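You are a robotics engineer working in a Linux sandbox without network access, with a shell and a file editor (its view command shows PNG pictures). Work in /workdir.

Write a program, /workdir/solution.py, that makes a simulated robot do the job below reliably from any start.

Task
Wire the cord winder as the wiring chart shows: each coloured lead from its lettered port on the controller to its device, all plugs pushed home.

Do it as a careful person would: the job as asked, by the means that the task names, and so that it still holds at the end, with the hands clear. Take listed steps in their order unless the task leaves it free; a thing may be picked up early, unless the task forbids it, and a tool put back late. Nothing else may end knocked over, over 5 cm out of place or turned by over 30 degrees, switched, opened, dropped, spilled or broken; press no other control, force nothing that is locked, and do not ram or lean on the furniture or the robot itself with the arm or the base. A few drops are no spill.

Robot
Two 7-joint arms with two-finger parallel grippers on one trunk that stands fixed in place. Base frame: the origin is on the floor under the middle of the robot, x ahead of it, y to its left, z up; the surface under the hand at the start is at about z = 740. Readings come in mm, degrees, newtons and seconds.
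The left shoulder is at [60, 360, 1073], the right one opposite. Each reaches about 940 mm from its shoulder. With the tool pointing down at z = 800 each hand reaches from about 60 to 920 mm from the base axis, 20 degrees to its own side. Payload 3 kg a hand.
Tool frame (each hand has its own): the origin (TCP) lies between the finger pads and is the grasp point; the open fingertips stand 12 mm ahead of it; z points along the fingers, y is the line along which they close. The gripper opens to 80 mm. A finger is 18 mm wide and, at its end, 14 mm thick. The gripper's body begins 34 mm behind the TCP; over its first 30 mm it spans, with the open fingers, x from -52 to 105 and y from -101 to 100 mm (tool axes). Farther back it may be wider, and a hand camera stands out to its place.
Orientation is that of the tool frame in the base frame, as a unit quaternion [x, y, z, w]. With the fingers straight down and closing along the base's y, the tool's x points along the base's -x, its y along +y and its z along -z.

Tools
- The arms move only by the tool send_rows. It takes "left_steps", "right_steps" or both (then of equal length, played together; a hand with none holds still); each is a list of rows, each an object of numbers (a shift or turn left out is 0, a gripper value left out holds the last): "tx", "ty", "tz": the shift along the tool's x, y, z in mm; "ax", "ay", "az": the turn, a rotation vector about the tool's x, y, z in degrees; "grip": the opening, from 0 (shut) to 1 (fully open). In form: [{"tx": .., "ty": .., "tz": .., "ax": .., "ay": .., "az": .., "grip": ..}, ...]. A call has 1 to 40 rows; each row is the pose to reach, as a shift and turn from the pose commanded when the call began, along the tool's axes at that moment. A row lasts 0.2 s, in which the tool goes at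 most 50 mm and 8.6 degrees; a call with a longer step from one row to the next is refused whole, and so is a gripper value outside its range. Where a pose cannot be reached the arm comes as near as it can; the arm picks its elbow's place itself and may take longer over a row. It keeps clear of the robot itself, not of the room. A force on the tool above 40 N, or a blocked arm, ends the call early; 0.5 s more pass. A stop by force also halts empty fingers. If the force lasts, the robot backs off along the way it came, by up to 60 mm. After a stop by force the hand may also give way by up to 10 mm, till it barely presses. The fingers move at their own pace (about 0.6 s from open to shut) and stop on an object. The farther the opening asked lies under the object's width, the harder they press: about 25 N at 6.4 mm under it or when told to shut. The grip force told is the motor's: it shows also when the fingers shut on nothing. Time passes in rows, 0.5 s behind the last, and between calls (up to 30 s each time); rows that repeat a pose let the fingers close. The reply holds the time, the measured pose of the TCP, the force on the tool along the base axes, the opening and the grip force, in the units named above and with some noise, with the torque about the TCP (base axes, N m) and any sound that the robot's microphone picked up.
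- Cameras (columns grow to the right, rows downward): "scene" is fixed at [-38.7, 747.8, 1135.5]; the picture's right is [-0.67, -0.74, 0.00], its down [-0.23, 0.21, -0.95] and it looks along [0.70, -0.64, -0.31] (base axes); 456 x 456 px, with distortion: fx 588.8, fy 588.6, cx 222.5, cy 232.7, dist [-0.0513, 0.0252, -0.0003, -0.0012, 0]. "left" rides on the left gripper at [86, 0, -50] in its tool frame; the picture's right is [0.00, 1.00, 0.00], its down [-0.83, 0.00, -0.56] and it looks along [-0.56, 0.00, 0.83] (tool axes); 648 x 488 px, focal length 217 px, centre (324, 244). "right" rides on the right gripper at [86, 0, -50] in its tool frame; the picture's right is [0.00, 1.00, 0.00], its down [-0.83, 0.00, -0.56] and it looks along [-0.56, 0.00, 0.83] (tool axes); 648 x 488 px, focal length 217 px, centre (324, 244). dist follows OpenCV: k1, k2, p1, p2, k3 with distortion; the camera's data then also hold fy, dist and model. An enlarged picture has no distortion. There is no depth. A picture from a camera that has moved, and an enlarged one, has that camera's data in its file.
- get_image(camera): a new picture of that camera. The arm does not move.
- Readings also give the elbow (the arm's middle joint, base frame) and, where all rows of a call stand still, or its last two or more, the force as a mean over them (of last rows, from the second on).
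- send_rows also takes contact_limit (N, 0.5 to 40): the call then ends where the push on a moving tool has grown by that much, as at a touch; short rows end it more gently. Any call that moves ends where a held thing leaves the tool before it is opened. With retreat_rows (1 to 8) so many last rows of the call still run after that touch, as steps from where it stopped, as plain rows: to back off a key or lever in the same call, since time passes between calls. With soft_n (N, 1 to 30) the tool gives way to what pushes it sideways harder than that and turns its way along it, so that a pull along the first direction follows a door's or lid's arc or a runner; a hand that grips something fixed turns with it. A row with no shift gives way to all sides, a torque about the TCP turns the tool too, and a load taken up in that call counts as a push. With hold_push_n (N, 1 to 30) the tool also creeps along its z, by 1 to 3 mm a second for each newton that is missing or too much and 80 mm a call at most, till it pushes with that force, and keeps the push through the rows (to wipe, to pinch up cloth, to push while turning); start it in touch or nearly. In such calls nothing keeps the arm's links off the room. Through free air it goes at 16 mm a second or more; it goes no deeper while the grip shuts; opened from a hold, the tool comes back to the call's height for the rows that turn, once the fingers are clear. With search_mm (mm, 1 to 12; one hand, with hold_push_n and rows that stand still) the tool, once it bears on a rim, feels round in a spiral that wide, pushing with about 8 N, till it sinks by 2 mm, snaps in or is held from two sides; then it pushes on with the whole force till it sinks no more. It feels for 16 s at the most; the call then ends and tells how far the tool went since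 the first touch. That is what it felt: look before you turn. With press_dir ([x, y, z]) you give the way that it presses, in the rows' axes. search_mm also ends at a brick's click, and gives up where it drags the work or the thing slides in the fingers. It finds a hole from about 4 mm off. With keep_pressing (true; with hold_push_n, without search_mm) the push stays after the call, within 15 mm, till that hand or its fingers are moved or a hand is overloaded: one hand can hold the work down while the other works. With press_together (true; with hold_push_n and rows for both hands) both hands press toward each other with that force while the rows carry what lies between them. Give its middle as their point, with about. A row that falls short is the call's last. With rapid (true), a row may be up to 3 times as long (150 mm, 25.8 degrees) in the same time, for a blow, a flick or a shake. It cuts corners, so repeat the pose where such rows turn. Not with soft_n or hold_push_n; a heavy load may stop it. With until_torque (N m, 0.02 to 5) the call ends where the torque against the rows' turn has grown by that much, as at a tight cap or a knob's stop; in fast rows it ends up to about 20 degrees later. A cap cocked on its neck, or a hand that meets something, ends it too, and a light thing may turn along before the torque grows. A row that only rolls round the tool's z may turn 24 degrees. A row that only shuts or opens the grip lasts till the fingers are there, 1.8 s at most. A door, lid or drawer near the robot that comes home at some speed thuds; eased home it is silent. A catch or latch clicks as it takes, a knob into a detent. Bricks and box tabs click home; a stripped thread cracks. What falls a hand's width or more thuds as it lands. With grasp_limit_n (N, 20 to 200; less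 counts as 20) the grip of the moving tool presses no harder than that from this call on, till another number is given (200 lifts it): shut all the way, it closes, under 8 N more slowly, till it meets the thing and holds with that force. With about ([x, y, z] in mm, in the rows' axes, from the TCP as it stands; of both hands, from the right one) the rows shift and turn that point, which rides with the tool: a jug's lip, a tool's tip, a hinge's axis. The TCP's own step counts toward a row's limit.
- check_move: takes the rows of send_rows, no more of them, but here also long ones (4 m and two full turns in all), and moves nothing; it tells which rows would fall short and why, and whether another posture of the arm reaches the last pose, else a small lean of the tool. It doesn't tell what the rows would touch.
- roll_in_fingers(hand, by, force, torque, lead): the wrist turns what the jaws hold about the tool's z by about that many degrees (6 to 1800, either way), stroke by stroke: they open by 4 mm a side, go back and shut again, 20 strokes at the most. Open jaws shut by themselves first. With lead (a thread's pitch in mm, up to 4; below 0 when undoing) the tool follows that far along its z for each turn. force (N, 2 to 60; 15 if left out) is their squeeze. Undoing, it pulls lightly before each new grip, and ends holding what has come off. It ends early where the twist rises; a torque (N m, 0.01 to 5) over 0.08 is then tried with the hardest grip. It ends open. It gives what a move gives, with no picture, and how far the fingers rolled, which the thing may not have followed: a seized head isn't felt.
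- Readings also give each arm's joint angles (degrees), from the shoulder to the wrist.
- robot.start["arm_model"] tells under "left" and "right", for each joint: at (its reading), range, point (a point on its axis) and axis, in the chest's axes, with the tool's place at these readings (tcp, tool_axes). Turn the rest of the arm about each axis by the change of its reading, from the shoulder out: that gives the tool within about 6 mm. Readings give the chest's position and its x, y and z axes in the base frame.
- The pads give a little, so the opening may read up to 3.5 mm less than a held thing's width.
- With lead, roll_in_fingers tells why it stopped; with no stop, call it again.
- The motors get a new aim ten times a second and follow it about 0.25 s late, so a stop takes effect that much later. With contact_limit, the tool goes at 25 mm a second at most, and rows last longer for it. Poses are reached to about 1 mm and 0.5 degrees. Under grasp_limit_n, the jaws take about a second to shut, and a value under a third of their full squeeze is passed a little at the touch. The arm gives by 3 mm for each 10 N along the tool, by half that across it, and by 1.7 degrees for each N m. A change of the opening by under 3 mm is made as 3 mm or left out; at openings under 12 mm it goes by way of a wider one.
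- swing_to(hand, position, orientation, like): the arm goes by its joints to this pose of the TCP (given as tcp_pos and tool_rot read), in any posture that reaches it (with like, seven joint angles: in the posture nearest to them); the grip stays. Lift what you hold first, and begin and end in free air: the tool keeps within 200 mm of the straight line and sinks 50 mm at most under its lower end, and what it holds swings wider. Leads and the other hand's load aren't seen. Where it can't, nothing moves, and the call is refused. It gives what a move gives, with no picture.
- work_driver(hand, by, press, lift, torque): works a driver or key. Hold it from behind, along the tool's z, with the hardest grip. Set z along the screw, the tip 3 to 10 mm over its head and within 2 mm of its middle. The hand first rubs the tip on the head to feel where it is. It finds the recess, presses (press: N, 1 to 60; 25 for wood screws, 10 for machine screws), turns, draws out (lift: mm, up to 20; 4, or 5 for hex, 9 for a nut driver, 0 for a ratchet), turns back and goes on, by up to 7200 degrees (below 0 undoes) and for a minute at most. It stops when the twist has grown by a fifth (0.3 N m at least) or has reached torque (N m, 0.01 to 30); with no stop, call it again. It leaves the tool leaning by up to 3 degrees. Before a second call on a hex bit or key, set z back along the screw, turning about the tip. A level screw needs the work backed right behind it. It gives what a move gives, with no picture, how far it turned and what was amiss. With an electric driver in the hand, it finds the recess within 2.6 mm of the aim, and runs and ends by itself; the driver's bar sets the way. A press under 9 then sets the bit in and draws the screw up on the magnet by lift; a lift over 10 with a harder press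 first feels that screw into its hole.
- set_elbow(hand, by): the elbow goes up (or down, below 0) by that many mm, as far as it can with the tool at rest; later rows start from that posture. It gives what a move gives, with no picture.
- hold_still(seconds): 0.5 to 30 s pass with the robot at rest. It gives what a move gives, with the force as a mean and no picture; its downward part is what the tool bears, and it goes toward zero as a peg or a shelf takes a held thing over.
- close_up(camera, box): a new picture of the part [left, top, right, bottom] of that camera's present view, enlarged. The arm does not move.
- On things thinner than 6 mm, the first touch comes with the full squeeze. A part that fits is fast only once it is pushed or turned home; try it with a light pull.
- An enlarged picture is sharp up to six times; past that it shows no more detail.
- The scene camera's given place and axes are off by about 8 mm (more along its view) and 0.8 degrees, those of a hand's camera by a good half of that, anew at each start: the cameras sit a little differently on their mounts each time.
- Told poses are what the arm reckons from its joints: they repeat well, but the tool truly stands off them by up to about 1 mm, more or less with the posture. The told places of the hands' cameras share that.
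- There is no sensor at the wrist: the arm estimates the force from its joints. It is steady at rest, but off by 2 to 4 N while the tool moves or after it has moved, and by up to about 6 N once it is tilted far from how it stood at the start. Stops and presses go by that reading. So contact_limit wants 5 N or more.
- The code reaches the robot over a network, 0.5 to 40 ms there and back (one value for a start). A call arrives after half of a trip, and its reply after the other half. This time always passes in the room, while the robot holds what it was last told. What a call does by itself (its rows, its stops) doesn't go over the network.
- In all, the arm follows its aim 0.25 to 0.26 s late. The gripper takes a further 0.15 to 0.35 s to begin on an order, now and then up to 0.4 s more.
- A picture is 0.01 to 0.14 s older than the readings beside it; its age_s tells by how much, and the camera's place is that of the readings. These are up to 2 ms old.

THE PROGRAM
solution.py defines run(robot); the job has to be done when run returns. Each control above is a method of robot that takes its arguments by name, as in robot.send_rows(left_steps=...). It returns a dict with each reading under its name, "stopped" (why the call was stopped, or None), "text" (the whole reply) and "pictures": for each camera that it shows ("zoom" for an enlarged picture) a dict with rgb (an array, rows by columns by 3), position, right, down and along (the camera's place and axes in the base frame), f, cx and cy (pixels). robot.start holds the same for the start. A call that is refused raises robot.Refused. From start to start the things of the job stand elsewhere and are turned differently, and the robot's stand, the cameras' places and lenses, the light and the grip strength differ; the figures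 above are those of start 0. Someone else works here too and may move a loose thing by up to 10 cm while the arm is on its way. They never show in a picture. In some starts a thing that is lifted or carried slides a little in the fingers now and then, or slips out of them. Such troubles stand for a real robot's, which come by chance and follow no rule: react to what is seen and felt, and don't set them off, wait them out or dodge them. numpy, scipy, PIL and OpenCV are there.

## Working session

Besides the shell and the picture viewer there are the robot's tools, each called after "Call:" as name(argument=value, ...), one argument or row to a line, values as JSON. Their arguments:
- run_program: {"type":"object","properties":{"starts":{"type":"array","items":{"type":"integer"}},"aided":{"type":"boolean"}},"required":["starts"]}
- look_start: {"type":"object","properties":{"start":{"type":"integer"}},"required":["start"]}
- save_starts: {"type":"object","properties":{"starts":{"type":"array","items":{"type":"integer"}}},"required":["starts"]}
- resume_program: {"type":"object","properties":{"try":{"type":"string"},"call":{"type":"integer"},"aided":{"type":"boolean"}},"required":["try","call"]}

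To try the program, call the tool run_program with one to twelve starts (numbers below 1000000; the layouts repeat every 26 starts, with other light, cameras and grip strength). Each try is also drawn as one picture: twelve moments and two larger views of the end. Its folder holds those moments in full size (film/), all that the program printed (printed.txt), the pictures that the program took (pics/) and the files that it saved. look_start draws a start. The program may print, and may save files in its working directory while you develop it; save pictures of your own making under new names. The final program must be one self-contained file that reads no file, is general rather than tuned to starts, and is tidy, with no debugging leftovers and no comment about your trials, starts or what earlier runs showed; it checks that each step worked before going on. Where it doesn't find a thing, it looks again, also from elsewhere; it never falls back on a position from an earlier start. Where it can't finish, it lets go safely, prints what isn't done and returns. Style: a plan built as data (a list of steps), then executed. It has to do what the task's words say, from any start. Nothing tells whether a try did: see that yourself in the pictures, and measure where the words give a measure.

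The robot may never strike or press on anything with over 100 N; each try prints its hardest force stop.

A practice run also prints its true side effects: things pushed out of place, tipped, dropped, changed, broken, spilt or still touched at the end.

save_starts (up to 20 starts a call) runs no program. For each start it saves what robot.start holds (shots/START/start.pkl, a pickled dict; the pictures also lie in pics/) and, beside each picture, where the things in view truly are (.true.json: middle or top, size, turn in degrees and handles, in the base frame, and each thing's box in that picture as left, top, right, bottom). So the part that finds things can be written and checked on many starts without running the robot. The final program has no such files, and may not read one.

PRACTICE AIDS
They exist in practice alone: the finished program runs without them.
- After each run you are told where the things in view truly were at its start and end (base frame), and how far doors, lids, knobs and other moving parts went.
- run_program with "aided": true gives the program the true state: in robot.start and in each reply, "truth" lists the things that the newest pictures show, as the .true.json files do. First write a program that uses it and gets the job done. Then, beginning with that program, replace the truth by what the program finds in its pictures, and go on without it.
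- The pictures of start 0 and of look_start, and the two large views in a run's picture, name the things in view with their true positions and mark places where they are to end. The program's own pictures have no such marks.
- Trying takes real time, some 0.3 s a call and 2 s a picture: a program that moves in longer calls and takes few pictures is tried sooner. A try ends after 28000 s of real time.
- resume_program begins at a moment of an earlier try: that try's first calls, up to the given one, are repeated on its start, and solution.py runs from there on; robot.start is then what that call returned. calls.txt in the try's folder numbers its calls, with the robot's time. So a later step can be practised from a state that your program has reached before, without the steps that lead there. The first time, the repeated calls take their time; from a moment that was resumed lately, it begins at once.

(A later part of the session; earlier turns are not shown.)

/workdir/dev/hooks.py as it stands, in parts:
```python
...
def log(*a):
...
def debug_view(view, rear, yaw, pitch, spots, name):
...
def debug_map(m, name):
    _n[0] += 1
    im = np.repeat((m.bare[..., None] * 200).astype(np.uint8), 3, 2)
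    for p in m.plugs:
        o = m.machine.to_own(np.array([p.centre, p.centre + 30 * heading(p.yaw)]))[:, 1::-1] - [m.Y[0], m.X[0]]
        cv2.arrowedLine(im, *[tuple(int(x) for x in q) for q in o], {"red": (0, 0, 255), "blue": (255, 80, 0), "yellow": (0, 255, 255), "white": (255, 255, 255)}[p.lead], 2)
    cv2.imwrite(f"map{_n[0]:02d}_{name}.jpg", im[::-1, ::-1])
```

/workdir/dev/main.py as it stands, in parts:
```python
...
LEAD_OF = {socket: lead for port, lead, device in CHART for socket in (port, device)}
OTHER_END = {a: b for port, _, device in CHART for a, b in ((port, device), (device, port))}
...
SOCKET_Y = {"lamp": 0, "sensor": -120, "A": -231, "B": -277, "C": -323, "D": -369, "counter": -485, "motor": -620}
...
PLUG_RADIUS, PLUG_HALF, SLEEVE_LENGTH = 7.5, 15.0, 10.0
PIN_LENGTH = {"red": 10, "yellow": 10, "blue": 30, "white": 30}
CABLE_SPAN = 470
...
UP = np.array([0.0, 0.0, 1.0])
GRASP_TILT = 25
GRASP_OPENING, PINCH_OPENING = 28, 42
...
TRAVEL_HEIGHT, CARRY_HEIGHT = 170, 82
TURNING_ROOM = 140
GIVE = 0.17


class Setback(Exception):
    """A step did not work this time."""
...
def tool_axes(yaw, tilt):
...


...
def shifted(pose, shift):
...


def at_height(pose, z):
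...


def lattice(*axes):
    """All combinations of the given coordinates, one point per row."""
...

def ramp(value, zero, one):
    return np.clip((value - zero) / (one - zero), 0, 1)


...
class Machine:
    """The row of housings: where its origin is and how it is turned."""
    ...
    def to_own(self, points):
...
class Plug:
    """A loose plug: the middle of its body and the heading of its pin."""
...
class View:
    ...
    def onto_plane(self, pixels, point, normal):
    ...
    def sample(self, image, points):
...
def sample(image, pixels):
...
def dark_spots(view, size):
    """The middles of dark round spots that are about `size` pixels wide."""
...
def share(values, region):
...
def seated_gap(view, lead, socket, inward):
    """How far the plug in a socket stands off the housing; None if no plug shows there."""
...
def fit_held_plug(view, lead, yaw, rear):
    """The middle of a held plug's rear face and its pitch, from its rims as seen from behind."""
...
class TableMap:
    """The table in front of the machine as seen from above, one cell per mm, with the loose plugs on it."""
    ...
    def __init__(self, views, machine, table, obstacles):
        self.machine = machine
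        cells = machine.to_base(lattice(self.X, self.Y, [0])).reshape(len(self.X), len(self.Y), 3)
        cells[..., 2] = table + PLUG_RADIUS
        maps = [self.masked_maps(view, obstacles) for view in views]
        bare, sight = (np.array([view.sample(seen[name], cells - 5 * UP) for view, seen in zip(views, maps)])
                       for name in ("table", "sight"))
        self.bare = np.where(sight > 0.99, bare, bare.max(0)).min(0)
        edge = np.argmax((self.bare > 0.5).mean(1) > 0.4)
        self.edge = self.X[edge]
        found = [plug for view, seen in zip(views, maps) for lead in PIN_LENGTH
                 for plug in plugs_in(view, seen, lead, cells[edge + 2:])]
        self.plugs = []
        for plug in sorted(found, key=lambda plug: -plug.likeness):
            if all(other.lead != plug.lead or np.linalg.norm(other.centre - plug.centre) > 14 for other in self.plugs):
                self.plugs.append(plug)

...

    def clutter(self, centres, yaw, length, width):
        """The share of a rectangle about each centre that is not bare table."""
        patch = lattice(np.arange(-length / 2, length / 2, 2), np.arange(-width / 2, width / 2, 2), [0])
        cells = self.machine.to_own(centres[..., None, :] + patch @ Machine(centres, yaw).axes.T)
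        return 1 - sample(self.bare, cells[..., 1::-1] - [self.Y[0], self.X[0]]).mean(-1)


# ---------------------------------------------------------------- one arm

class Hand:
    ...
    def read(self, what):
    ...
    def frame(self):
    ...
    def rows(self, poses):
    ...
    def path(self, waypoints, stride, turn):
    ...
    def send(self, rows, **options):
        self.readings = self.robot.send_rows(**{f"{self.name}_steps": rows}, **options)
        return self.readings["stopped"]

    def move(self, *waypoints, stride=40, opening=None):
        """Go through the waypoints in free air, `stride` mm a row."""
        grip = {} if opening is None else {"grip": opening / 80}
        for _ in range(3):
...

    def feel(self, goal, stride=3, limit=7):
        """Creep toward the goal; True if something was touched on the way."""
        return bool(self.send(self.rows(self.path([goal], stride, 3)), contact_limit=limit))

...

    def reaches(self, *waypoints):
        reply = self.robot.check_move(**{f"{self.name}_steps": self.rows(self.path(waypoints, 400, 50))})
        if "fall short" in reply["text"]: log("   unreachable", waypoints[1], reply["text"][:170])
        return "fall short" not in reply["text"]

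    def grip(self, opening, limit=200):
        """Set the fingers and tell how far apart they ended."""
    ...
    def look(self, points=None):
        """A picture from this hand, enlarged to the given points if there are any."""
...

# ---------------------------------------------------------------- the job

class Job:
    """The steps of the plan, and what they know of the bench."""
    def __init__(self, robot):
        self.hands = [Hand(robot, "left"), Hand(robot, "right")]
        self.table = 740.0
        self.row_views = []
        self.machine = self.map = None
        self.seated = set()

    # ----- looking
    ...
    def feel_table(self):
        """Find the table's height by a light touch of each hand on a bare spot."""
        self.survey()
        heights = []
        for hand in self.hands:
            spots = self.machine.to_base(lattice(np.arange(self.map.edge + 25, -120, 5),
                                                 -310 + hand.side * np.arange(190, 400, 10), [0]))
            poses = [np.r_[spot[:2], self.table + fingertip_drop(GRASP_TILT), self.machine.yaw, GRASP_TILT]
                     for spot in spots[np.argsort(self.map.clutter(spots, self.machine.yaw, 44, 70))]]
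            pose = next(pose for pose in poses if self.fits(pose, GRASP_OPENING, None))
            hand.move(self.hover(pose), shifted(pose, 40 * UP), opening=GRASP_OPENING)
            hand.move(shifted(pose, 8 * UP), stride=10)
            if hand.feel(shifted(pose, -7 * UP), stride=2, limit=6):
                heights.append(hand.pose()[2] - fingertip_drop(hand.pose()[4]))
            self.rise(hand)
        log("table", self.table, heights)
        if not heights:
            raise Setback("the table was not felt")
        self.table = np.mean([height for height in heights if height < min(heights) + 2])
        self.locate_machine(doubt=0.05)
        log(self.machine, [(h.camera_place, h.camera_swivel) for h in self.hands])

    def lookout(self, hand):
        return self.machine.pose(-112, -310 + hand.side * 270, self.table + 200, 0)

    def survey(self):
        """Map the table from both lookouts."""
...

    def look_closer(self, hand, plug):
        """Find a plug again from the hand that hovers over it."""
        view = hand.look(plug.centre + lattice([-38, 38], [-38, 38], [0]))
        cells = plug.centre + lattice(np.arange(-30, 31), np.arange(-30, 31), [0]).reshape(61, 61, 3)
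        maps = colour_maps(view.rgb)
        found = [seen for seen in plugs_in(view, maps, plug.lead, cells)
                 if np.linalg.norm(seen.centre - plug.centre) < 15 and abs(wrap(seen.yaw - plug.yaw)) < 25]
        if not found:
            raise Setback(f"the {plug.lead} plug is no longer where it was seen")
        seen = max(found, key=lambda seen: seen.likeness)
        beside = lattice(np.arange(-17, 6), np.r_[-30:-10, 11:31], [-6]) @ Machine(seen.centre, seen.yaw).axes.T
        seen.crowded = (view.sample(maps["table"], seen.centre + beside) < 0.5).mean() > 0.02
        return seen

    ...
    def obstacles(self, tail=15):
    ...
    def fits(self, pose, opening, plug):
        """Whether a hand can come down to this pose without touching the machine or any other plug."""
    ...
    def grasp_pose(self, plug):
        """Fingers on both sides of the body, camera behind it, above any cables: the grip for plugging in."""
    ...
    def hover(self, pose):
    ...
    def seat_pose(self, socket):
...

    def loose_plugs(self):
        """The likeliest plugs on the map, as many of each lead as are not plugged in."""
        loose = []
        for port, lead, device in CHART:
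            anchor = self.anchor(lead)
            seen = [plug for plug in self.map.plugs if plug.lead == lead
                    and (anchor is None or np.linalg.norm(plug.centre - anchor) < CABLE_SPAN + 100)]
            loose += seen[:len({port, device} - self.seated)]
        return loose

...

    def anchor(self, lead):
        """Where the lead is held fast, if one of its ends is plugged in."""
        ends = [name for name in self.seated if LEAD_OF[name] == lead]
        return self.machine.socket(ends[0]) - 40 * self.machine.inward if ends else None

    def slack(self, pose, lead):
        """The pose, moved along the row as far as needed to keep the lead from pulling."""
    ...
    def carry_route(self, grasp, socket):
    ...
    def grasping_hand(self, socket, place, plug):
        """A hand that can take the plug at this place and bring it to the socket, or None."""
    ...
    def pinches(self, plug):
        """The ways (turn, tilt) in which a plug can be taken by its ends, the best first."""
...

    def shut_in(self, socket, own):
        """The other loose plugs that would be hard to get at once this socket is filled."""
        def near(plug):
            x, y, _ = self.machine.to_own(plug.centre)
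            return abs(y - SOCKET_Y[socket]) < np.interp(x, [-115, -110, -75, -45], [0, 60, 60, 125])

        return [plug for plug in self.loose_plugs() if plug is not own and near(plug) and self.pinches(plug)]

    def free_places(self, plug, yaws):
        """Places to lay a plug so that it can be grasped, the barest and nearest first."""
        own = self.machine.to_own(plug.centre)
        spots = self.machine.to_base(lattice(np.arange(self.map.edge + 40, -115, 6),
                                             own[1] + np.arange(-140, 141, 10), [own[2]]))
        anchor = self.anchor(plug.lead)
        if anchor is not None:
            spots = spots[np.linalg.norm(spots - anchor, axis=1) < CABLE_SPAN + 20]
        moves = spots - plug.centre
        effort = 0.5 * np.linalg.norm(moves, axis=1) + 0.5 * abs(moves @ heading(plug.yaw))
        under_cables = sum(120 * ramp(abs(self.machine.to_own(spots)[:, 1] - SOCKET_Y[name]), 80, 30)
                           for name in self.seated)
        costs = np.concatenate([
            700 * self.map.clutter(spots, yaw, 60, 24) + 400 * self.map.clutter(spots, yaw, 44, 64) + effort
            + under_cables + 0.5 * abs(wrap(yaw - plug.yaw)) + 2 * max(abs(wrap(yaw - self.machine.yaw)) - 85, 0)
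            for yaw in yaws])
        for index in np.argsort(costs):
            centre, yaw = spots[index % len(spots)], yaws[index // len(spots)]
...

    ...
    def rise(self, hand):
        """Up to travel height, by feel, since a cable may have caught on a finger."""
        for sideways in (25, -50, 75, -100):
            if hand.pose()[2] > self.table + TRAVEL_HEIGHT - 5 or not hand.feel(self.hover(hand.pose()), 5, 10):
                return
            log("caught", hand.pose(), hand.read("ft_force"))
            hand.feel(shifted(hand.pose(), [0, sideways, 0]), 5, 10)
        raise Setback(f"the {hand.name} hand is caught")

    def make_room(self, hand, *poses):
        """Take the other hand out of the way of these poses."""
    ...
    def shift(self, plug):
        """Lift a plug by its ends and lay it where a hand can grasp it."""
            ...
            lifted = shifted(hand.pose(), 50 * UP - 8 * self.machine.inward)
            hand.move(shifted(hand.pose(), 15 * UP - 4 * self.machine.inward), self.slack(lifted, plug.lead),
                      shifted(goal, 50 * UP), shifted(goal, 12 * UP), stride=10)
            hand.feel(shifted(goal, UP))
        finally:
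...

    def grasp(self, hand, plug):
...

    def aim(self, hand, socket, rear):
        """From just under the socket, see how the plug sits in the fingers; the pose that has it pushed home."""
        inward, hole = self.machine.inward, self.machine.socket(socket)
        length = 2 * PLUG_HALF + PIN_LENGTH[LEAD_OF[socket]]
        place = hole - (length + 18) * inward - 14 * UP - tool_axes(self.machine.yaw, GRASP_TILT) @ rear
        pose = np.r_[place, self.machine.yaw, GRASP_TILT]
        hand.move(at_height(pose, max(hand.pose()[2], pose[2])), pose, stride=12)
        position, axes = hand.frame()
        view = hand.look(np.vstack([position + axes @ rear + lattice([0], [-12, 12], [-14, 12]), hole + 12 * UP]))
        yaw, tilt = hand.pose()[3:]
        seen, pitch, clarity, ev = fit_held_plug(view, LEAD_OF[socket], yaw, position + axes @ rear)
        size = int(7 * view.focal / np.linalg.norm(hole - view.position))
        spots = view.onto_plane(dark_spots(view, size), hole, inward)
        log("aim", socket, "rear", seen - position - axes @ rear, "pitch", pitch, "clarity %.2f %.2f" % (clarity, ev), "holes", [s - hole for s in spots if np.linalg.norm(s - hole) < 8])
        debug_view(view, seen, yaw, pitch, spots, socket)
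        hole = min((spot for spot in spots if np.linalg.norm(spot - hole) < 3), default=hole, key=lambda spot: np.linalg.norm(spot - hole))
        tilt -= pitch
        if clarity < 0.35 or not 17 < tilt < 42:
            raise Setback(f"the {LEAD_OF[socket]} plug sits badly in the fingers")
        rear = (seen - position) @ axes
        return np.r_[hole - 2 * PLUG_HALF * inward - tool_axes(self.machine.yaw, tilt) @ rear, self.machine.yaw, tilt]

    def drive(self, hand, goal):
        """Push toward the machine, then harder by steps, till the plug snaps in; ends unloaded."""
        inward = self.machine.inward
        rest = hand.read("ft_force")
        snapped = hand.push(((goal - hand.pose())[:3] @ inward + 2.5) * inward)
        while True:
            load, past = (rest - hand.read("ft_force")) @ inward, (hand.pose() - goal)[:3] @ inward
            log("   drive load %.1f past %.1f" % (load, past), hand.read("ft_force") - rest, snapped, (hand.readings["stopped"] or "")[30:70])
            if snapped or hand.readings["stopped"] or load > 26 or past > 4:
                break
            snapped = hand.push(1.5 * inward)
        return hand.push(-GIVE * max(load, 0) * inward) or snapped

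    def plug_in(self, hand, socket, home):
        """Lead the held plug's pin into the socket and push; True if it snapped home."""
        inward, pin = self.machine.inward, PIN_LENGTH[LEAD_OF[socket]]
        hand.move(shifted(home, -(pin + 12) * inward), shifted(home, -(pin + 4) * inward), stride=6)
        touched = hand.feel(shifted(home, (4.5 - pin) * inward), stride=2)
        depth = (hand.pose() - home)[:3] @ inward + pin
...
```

```bash
cd /workdir && python - <<'EOF'
s=open('dev/main.py').read()

# ---- table map: colour layers
s=s.replace('''        self.bare = np.where(sight > 0.99, bare, bare.max(0)).min(0)
        edge = np.argmax((self.bare > 0.5).mean(1) > 0.4)
        self.edge = self.X[edge]
''','''        self.taken = 1 - np.where(sight > 0.99, bare, bare.max(0)).min(0)
        edge = np.argmax((self.taken < 0.5).mean(1) > 0.4)
        self.edge = self.X[edge]
        self.leads = {lead: np.max([view.sample(seen[lead], cells) for view, seen in zip(views, maps)], axis=0) > 0.6
                      for lead in PIN_LENGTH}
        self.leads["white"] &= ~ndimage.binary_dilation(self.leads["red"] | self.leads["yellow"], iterations=4)
''')
a=s.index("    def clutter(self"); b=s.index("# ---------------------------------------------------------------- one arm")
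s=s[:a]+'''    def share(self, layer, centres, yaw, along, across):
        """The share that a layer covers of a patch about each centre, given by its coordinates along and across yaw."""
        patch = lattice(along, across, [0]) @ Machine(centres, yaw).axes.T
        cells = self.machine.to_own(centres[..., None, :] + patch)
        return sample(layer.astype(float), cells[..., 1::-1] - [self.Y[0], self.X[0]]).mean(-1)

    def clutter(self, centres, yaw, length, width):
        """The share of a rectangle about each centre that is not bare table."""
        return self.share(self.taken, centres, yaw, span(length), span(width))


'''+s[b:]
s=s.replace('''def ramp(value''','''def span(length):
    return np.arange(-length / 2, length / 2 + 1, 2)


def ramp(value''')

# ---- hand
s=s.replace('''        self.readings = self.robot.send_rows(**{f"{self.name}_steps": rows}, **options)
        return self.readings["stopped"]
''','''        try:
            self.readings = self.robot.send_rows(**{f"{self.name}_steps": rows}, **options)
        except self.robot.Refused as refusal:
            raise Setback(refusal) from None
        return self.readings["stopped"]
''')
a=s.index("    def feel(self"); b=s.index("    def reaches(self")
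s=s[:a]+'''    def feel(self, *waypoints, stride=3, limit=7):
        """Creep through the waypoints; True if a touch or a pull ended that."""
        poses = self.path(waypoints, stride, 5)
        return any(self.send(self.rows(poses[first:first + 40]), contact_limit=limit)
                   for first in range(0, len(poses), 40))

    def carry(self, *waypoints):
        """Take a plug through the waypoints without tugging at its cable."""
        if self.feel(*waypoints, stride=15, limit=15):
            log("carry stopped", self.pose(), self.read("ft_force"), self.read("width"), self.readings["stopped"][:120])
            raise Setback("the plug slipped or its cable is caught")
        if abs(self.pose() - waypoints[-1]).max() > 5:
            raise Setback(f"the {self.name} arm falls short")

    def push(self, shift):
        """Move the commanded pose on by a small shift, whatever load is on the hand; True if something snapped."""
        self.send([dict(zip(("tx", "ty", "tz"), map(float, shift @ self.frame()[1])))])
        return "snap" in self.readings["text"]

'''+s[b:]

a=s.index("# ---------------------------------------------------------------- the job")
s=s[:a]+open('dev/job.py').read() if False else s
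open('dev/head.py','w').write(s[:a])
open('dev/job.py','w').write(s[a:])
EOF
python - <<'EOF'
s=open('/workdir/dev/job.py').read()
def cut(a,b,new):
    global s
    i=s.index(a); j=s.index(b,i) if b else len(s)
    s=s[:i]+new+s[j:]
s=s.replace("        self.seated = set()\n","        self.filled, self.home = set(), set()\n        self.cleared = Counter()\n")
s=s.replace("self.seated","self.filled")
s=s.replace('''            pose = next(pose for pose in poses if self.fits(pose, GRASP_OPENING, None))
''','''            pose = next((pose for pose in poses if self.fits(pose, GRASP_OPENING, None)), None)
            if pose is None:
                continue
''')
cut("    def lookout(self","    def look_closer",'''    def survey(self, lookouts=LOOKOUTS[0]):
        """Map the table with both hands' cameras."""
        goals = {hand: self.machine.pose(-112, y, self.table + 200, 0) for hand, y in zip(self.hands, lookouts)}
        for hand in sorted(self.hands, key=lambda hand: hand.side * (hand.pose() - goals[hand])[1]):
            if abs(hand.pose() - goals[hand]).max() > 3 or hand.read("width") < 75:
                self.rise(hand)
                hand.move(goals[hand], opening=80)
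        self.map = TableMap([hand.look() for hand in self.hands], self.machine, self.table, self.obstacles(0))

    def find_plug(self, socket):
        """Survey, from other lookouts too while an end of the socket's lead is missing; the plug for the socket."""
        for lookouts in LOOKOUTS + LOOKOUTS[:1]:
            self.survey(lookouts)
            if len(self.loose_ends(LEAD_OF[socket])) == len({socket, OTHER_END[socket]} - self.filled):
                break
        return self.plug_for(socket)

''')
cut("    def loose_plugs(self","    def anchor(self",'''    def loose_ends(self, lead):
        """The likeliest plugs of a lead on the map, as many as it has empty sockets."""
        anchor = self.anchor(lead)
        seen = [plug for plug in self.map.plugs if plug.lead == lead
                and (anchor is None or np.linalg.norm(plug.centre - anchor) < CABLE_SPAN + 100)]
        return seen[:2 - sum(LEAD_OF[name] == lead for name in self.filled)]

    def loose_plugs(self):
        return [plug for lead in PIN_LENGTH for plug in self.loose_ends(lead)]

    def plug_for(self, socket):
        """The loose plug of the socket's lead that lies on the socket's side."""
        plugs = self.loose_ends(LEAD_OF[socket])
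        if not plugs:
            raise Setback(f"no loose {LEAD_OF[socket]} plug is in sight")
        return max(plugs, key=lambda plug: plug.centre[1] * (SOCKET_Y[socket] - SOCKET_Y[OTHER_END[socket]]))

    def socket_for(self, plug):
        sockets = [name for name in SOCKET_Y if LEAD_OF[name] == plug.lead and name not in self.filled]
        return min((name for name in sockets if self.plug_for(name) is plug),
                   key=lambda name: np.linalg.norm(self.machine.socket(name) - plug.centre))

''')
cut("    def shut_in(self","    def free_places",'''    def in_the_way(self, socket, own):
        """The other loose plugs that would lie under the plug or the cable in this socket."""
        def near(plug):
            x, y, _ = self.machine.to_own(plug.centre)
            return abs(y - SOCKET_Y[socket]) < np.interp(x, [-200, -110, -60], [30, 55, 75])

        return [plug for plug in self.loose_plugs() if plug is not own and near(plug)]

    def raised_cables(self, *but):
        """The map layer of the leads that hang from a socket, and so may stand off the table."""
        leads = {LEAD_OF[name] for name in self.filled} - set(but)
        return sum((self.map.leads[lead] for lead in leads), np.zeros_like(self.map.taken))

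    def hampered(self, plug):
        """Whether a raised cable runs where the fingers would grasp a plug, but not where they would pinch it."""
        layer = self.raised_cables(plug.lead)
        beside = self.map.share(layer, plug.centre, plug.yaw, span(40) - 8, span(48))
        at_ends = self.map.share(layer, plug.centre, plug.yaw, span(64), span(14))
        log("   cables beside %.3f at ends %.3f" % (beside, at_ends))
        return beside > 0.01 and at_ends < beside

''')
s=s.replace('''            700 * self.map.clutter(spots, yaw, 60, 24) + 400 * self.map.clutter(spots, yaw, 44, 64) + effort
''','''            700 * self.map.clutter(spots, yaw, 60, 24) + 400 * self.map.clutter(spots, yaw, 44, 64) + effort
            + 2000 * self.map.share(self.raised_cables(plug.lead), spots, yaw, span(64), span(72))
''')
s=s.replace("not hand.feel(self.hover(hand.pose()), 5, 10)","not hand.feel(self.hover(hand.pose()), stride=5, limit=10)")
s=s.replace("hand.feel(shifted(hand.pose(), [0, sideways, 0]), 5, 10)","hand.feel(shifted(hand.pose(), [0, sideways, 0]), stride=5, limit=10)")
s=s.replace('''            hand.move(shifted(hand.pose(), 15 * UP - 4 * self.machine.inward), self.slack(lifted, plug.lead),
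                      shifted(goal, 50 * UP), shifted(goal, 12 * UP), stride=10)
''','''            hand.carry(shifted(hand.pose(), 15 * UP - 4 * self.machine.inward), self.slack(lifted, plug.lead),
                       shifted(goal, 50 * UP), shifted(goal, 12 * UP))
''')
cut("    def aim(self",None,'''    def aim(self, hand, socket, rear):
        """From just under the socket, see how the plug sits in the fingers: the pose that has it pushed home."""
        inward, hole = self.machine.inward, self.machine.socket(socket)
        length = 2 * PLUG_HALF + PIN_LENGTH[LEAD_OF[socket]]
        place = hole - (length + 18) * inward - 14 * UP - tool_axes(self.machine.yaw, GRASP_TILT) @ rear
        pose = np.r_[place, self.machine.yaw, GRASP_TILT]
        hand.carry(at_height(pose, max(hand.pose()[2], pose[2])), pose)
        hand.move(pose)
        position, axes = hand.frame()
        view = hand.look(np.vstack([position + axes @ rear + lattice([0], [-12, 12], [-14, 12]), hole + 12 * UP]))
        yaw, tilt = hand.pose()[3:]
        seen, pitch, clarity, ev = fit_held_plug(view, LEAD_OF[socket], yaw, position + axes @ rear)
        size = int(7 * view.focal / np.linalg.norm(hole - view.position))
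        spots = view.onto_plane(dark_spots(view, size), hole, inward)
        log("aim", socket, "rear", seen - position - axes @ rear, "pitch", pitch, "clarity %.2f %.2f" % (clarity, ev), "holes", [s - hole for s in spots if np.linalg.norm(s - hole) < 8])
        debug_view(view, seen, yaw, pitch, spots, socket)
        hole = next((spot for spot in spots if np.linalg.norm(spot - hole) < 3), hole)
        if clarity < 0.45 or abs(pitch) > 11 or abs((seen - position - axes @ rear)[2] + 1) > 5.5:
            return None
        tilt, rear = tilt - pitch, (seen - position) @ axes
        return np.r_[hole - 2 * PLUG_HALF * inward - tool_axes(self.machine.yaw, tilt) @ rear, self.machine.yaw, tilt]

    def lead_in(self, hand, socket, rear):
        """Bring the held plug's pin into the socket: the pose that has it pushed home, and the force before any touch."""
        inward, pin = self.machine.inward, PIN_LENGTH[LEAD_OF[socket]]
        for sideways in (35, -35, 0):
            home = self.aim(hand, socket, rear)
            if home is not None:
                hand.move(shifted(home, -(pin + 12) * inward), shifted(home, -(pin + 4) * inward), stride=6)
                rest = hand.read("ft_force")
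                hand.feel(shifted(home, (4.5 - pin) * inward), stride=2, limit=9)
                depth = (hand.pose() - home)[:3] @ inward + pin
                log("enter depth %.1f" % depth, hand.pose() - home, hand.read("ft_force") - rest, (hand.readings["stopped"] or "")[30:70])
                if depth > 1:
                    return home, rest
            back = at_height(shifted(hand.pose(), self.machine.axes @ [-45, sideways, 0]), self.table + CARRY_HEIGHT)
            hand.carry(shifted(hand.pose(), -20 * inward), back)
        raise Setback(f"the {LEAD_OF[socket]} plug sits badly in the fingers")

    def drive(self, hand, home, rest, most, sways):
        """Push toward the machine with up to `most` N till the plug snaps in (True); the hand ends unloaded.

        The arm gives sideways under load, which would cock the plug, so each step steers back onto the line.
        At the full load the line is swayed by each of `sways` in turn.
        """
        inward, sways = self.machine.inward, list(sways)

        def load():
            return (rest - hand.read("ft_force")) @ inward

        def step(advance, sway=(0, 0)):
            _, *across = (home - hand.pose())[:3] @ self.machine.axes
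            return hand.push(self.machine.axes @ np.r_[advance, np.clip(np.add(across, sway), -1.5, 1.5)])

        snapped = False
        for _ in range(45):
            loaded = load() > most - 3
            if snapped or loaded and not sways or (hand.pose() - home)[:3] @ inward > 4:
                break
            snapped = step(min(GIVE * (most - load()), 1.6 if load() > 5 else 2.5), sways.pop(0) if loaded else (0, 0))
            log("   drive %.1f" % load(), (hand.pose() - home)[:3], hand.read("ft_force") - rest, snapped, (hand.readings["stopped"] or "")[30:70])
        for _ in range(5):
            if load() > 5:
                snapped |= step(-min(GIVE * load(), 4))
        return snapped

    def press_home(self, hand, socket):
        """Push on the rear face of a plug that sticks in its socket, with the fingertips astride its sleeve."""
        inward = self.machine.inward
        rear = self.machine.socket(socket) - 2 * PLUG_HALF * inward - 1.5 * UP
        home = np.r_[rear - tool_axes(self.machine.yaw, GRASP_TILT) @ [-8.6, 0, 11], self.machine.yaw, GRASP_TILT]
        start = shifted(home, -(PIN_LENGTH[LEAD_OF[socket]] + 2) * inward)
        hand.move(at_height(start, max(hand.pose()[2], start[2])), stride=20, opening=GRASP_OPENING)
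        try:
            hand.feel(start, stride=5)
            hand.grip(9)
            snapped = self.drive(hand, home, hand.read("ft_force"), 35, [(0, 1), (1, 1), (-1, 1), (0, 2), (0, -1)] * 2)
            gap = (home - hand.pose())[:3] @ inward
            log("press", snapped, "gap %.1f" % gap)
            hand.push(-3 * inward)
        finally:
            self.let_go(hand)
        if gap < -2.5:
            self.filled.discard(socket)
            raise Setback(f"there is no plug in {socket}")
        if not snapped and gap > 1.5:
            raise Setback(f"the plug in {socket} is not home")

    def let_go(self, hand):
        hand.grip(GRASP_OPENING)
        pose = hand.pose()
        hand.feel(shifted(pose, -30 * tool_axes(*pose[3:])[:, 2]), stride=5, limit=10)

    def put_down(self, hand, plug):
        """After a setback: lay a plug that is still held on a free place, else where it is, and open the fingers."""
        if 12 < hand.read("width") < 15.8:
            pose = hand.pose()
            back = np.clip(self.machine.to_own(pose[:3])[0] + TURNING_ROOM, 0, 45)
            below = Plug(plug.lead, np.r_[pose[:2], plug.centre[2]], pose[3])
            goal = self.grasp_pose(next(self.free_places(below, [pose[3]]), below))
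            with suppress(Setback):
                hand.carry(shifted(pose, -back * self.machine.inward), at_height(goal, pose[2]))
            hand.feel(at_height(hand.pose(), goal[2] + 1), stride=4)
        self.let_go(hand)

    def plug_in(self, hand, socket, plug):
        """Grasp a plug, lead it into its socket and push as hard as the grip allows."""
        self.make_room(hand, self.grasp_pose(plug), self.seat_pose(socket))
        try:
            rear = self.grasp(hand, plug)
        except Setback:
            hand.grip(GRASP_OPENING)
            raise
        try:
            hand.carry(*self.carry_route(hand.pose(), socket))
            snapped = self.drive(hand, *self.lead_in(hand, socket, rear), 24, [(0, 0.5)] * 2)
        except Setback:
            self.put_down(hand, plug)
            raise
        self.filled.add(socket)
        if snapped:
            self.let_go(hand)
        else:
            hand.grip(GRASP_OPENING)
            self.press_home(hand, socket)

    def fetch(self, socket, waiting):
        """Clear the way, get the socket's plug where it can be grasped, and plug it in."""
        shifts = 0
        while shifts < 4:
            plug = self.find_plug(socket)
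            hand = self.grasping_hand(socket, plug, plug)
            others = [other for other in self.in_the_way(socket, plug) if self.cleared[socket, other.lead] < 2]
            log("==", socket, plug.lead, plug.centre, round(plug.yaw), round(plug.likeness, 2), round(plug.sense, 1), hand and hand.name, "of", len(self.map.plugs), "t", max(h.readings["time"] for h in self.hands), [o.lead for o in others])
            debug_map(self.map, socket)
            if others:
                self.cleared[socket, others[0].lead] += 1
                if self.socket_for(others[0]) in waiting + (socket,):
                    self.shift(others[0])
                else:
                    self.connect(self.socket_for(others[0]), waiting + (socket,))
            elif hand is None or shifts < 2 and self.hampered(plug) and self.pinches(plug):
                shifts += 1
                self.shift(plug)
            else:
                return self.plug_in(hand, socket, plug)
        raise Setback(f"the {LEAD_OF[socket]} plug does not stay where it can be grasped")

    def press_again(self, socket):
        self.survey()
        seat = self.seat_pose(socket)
        hands = [hand for hand in self.hands if hand.reaches(self.hover(seat), seat)]
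        if not hands:
            raise Setback(f"{socket} is out of reach")
        hand = max(hands, key=lambda hand: hand.side * seat[1])
        self.make_room(hand, seat)
        hand.move(self.hover(shifted(seat, -40 * self.machine.inward)), opening=GRASP_OPENING)
        self.press_home(hand, socket)

    def connect(self, socket, waiting=()):
        """Have the right plug pushed home in this socket; the sockets in `waiting` wait for this one."""
        if socket not in self.filled:
            self.fetch(socket, waiting)
        elif socket not in self.home:
            self.press_again(socket)
        self.home.add(socket)

    def inspect(self):
        """Look at each plug once more, and see to those that stand off their housing."""
        self.survey()
        debug_map(self.map, "end")
        for socket in sorted(self.home, key=SOCKET_Y.get):
            place = self.machine.socket(socket)
            hand = min(self.hands, key=lambda hand: abs(hand.pose()[1] - place[1]))
            view = hand.look(place + lattice([-70, 10], [-30, 30], [-10, 10]))
            gap = seated_gap(view, LEAD_OF[socket], place, self.machine.inward)
            if gap is None or gap > 2:
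                self.home.discard(socket)
        for socket in sorted(set(SOCKET_Y) - self.home):
            self.connect(socket)

    def withdraw(self):
        """Open both hands and take them up, clear of everything."""
        for hand in self.hands:
            with suppress(Setback):
                hand.grip(max(hand.read("width"), GRASP_OPENING))
                self.rise(hand)


SET_UP = [("calibrate_cameras",), ("find_sockets",), ("feel_table",)]
WIRING = [("connect", socket) for socket in ("A", "C", "B", "D", "sensor", "lamp", "counter", "motor")]
PLAN = SET_UP + WIRING + [("inspect",)]


def run(robot):
    job = Job(robot)
    for step in PLAN:
        for _ in range(4):
            try:
                getattr(job, step[0])(*step[1:])
                break
            except Setback as setback:
                print(*step, "-", str(setback)[:90]); log("SETBACK", *step, setback)
        else:
            if step in SET_UP:
                break
    job.withdraw()
    missing = sorted(set(SOCKET_Y) - job.home)
    print("Not done: no plug is home in " + ", ".join(missing) if missing else "All eight plugs are home.")
''')
open('/workdir/dev/job.py','w').write(s)
h=open('/workdir/dev/head.py').read()
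h=h.replace("GIVE = 0.17\n","GIVE = 0.3\nLOOKOUTS = [(-40, -580), (-220, -700), (100, -400)]\n")
open('/workdir/dev/head.py','w').write(h)
k=open('/workdir/dev/hooks.py').read()
k=k.replace("(m.bare[..., None] * 200)","((1 - m.taken[..., None]) * 120)").replace('''    for p in m.plugs:''','''    for lead, c in {"red": (0, 0, 160), "blue": (200, 60, 0), "yellow": (0, 160, 160), "white": (200, 200, 200)}.items(): im[m.leads[lead]] = c
    for p in m.plugs:''')
open('/workdir/dev/hooks.py','w').write(k)
EOF
cat > dev/build.sh <<'EOF'
#!/bin/bash
cd /workdir; cat dev/head.py dev/job.py > dev/main.py; cat dev/main.py dev/hooks.py $1 > solution.py; python -c "import solution" && echo built
EOF
dev/build.sh; python -m pyflakes solution.py 2>/dev/null | head; grep -n "seated\b\|self.lookout\|\.bare" dev/main.py
```

```text
built
```

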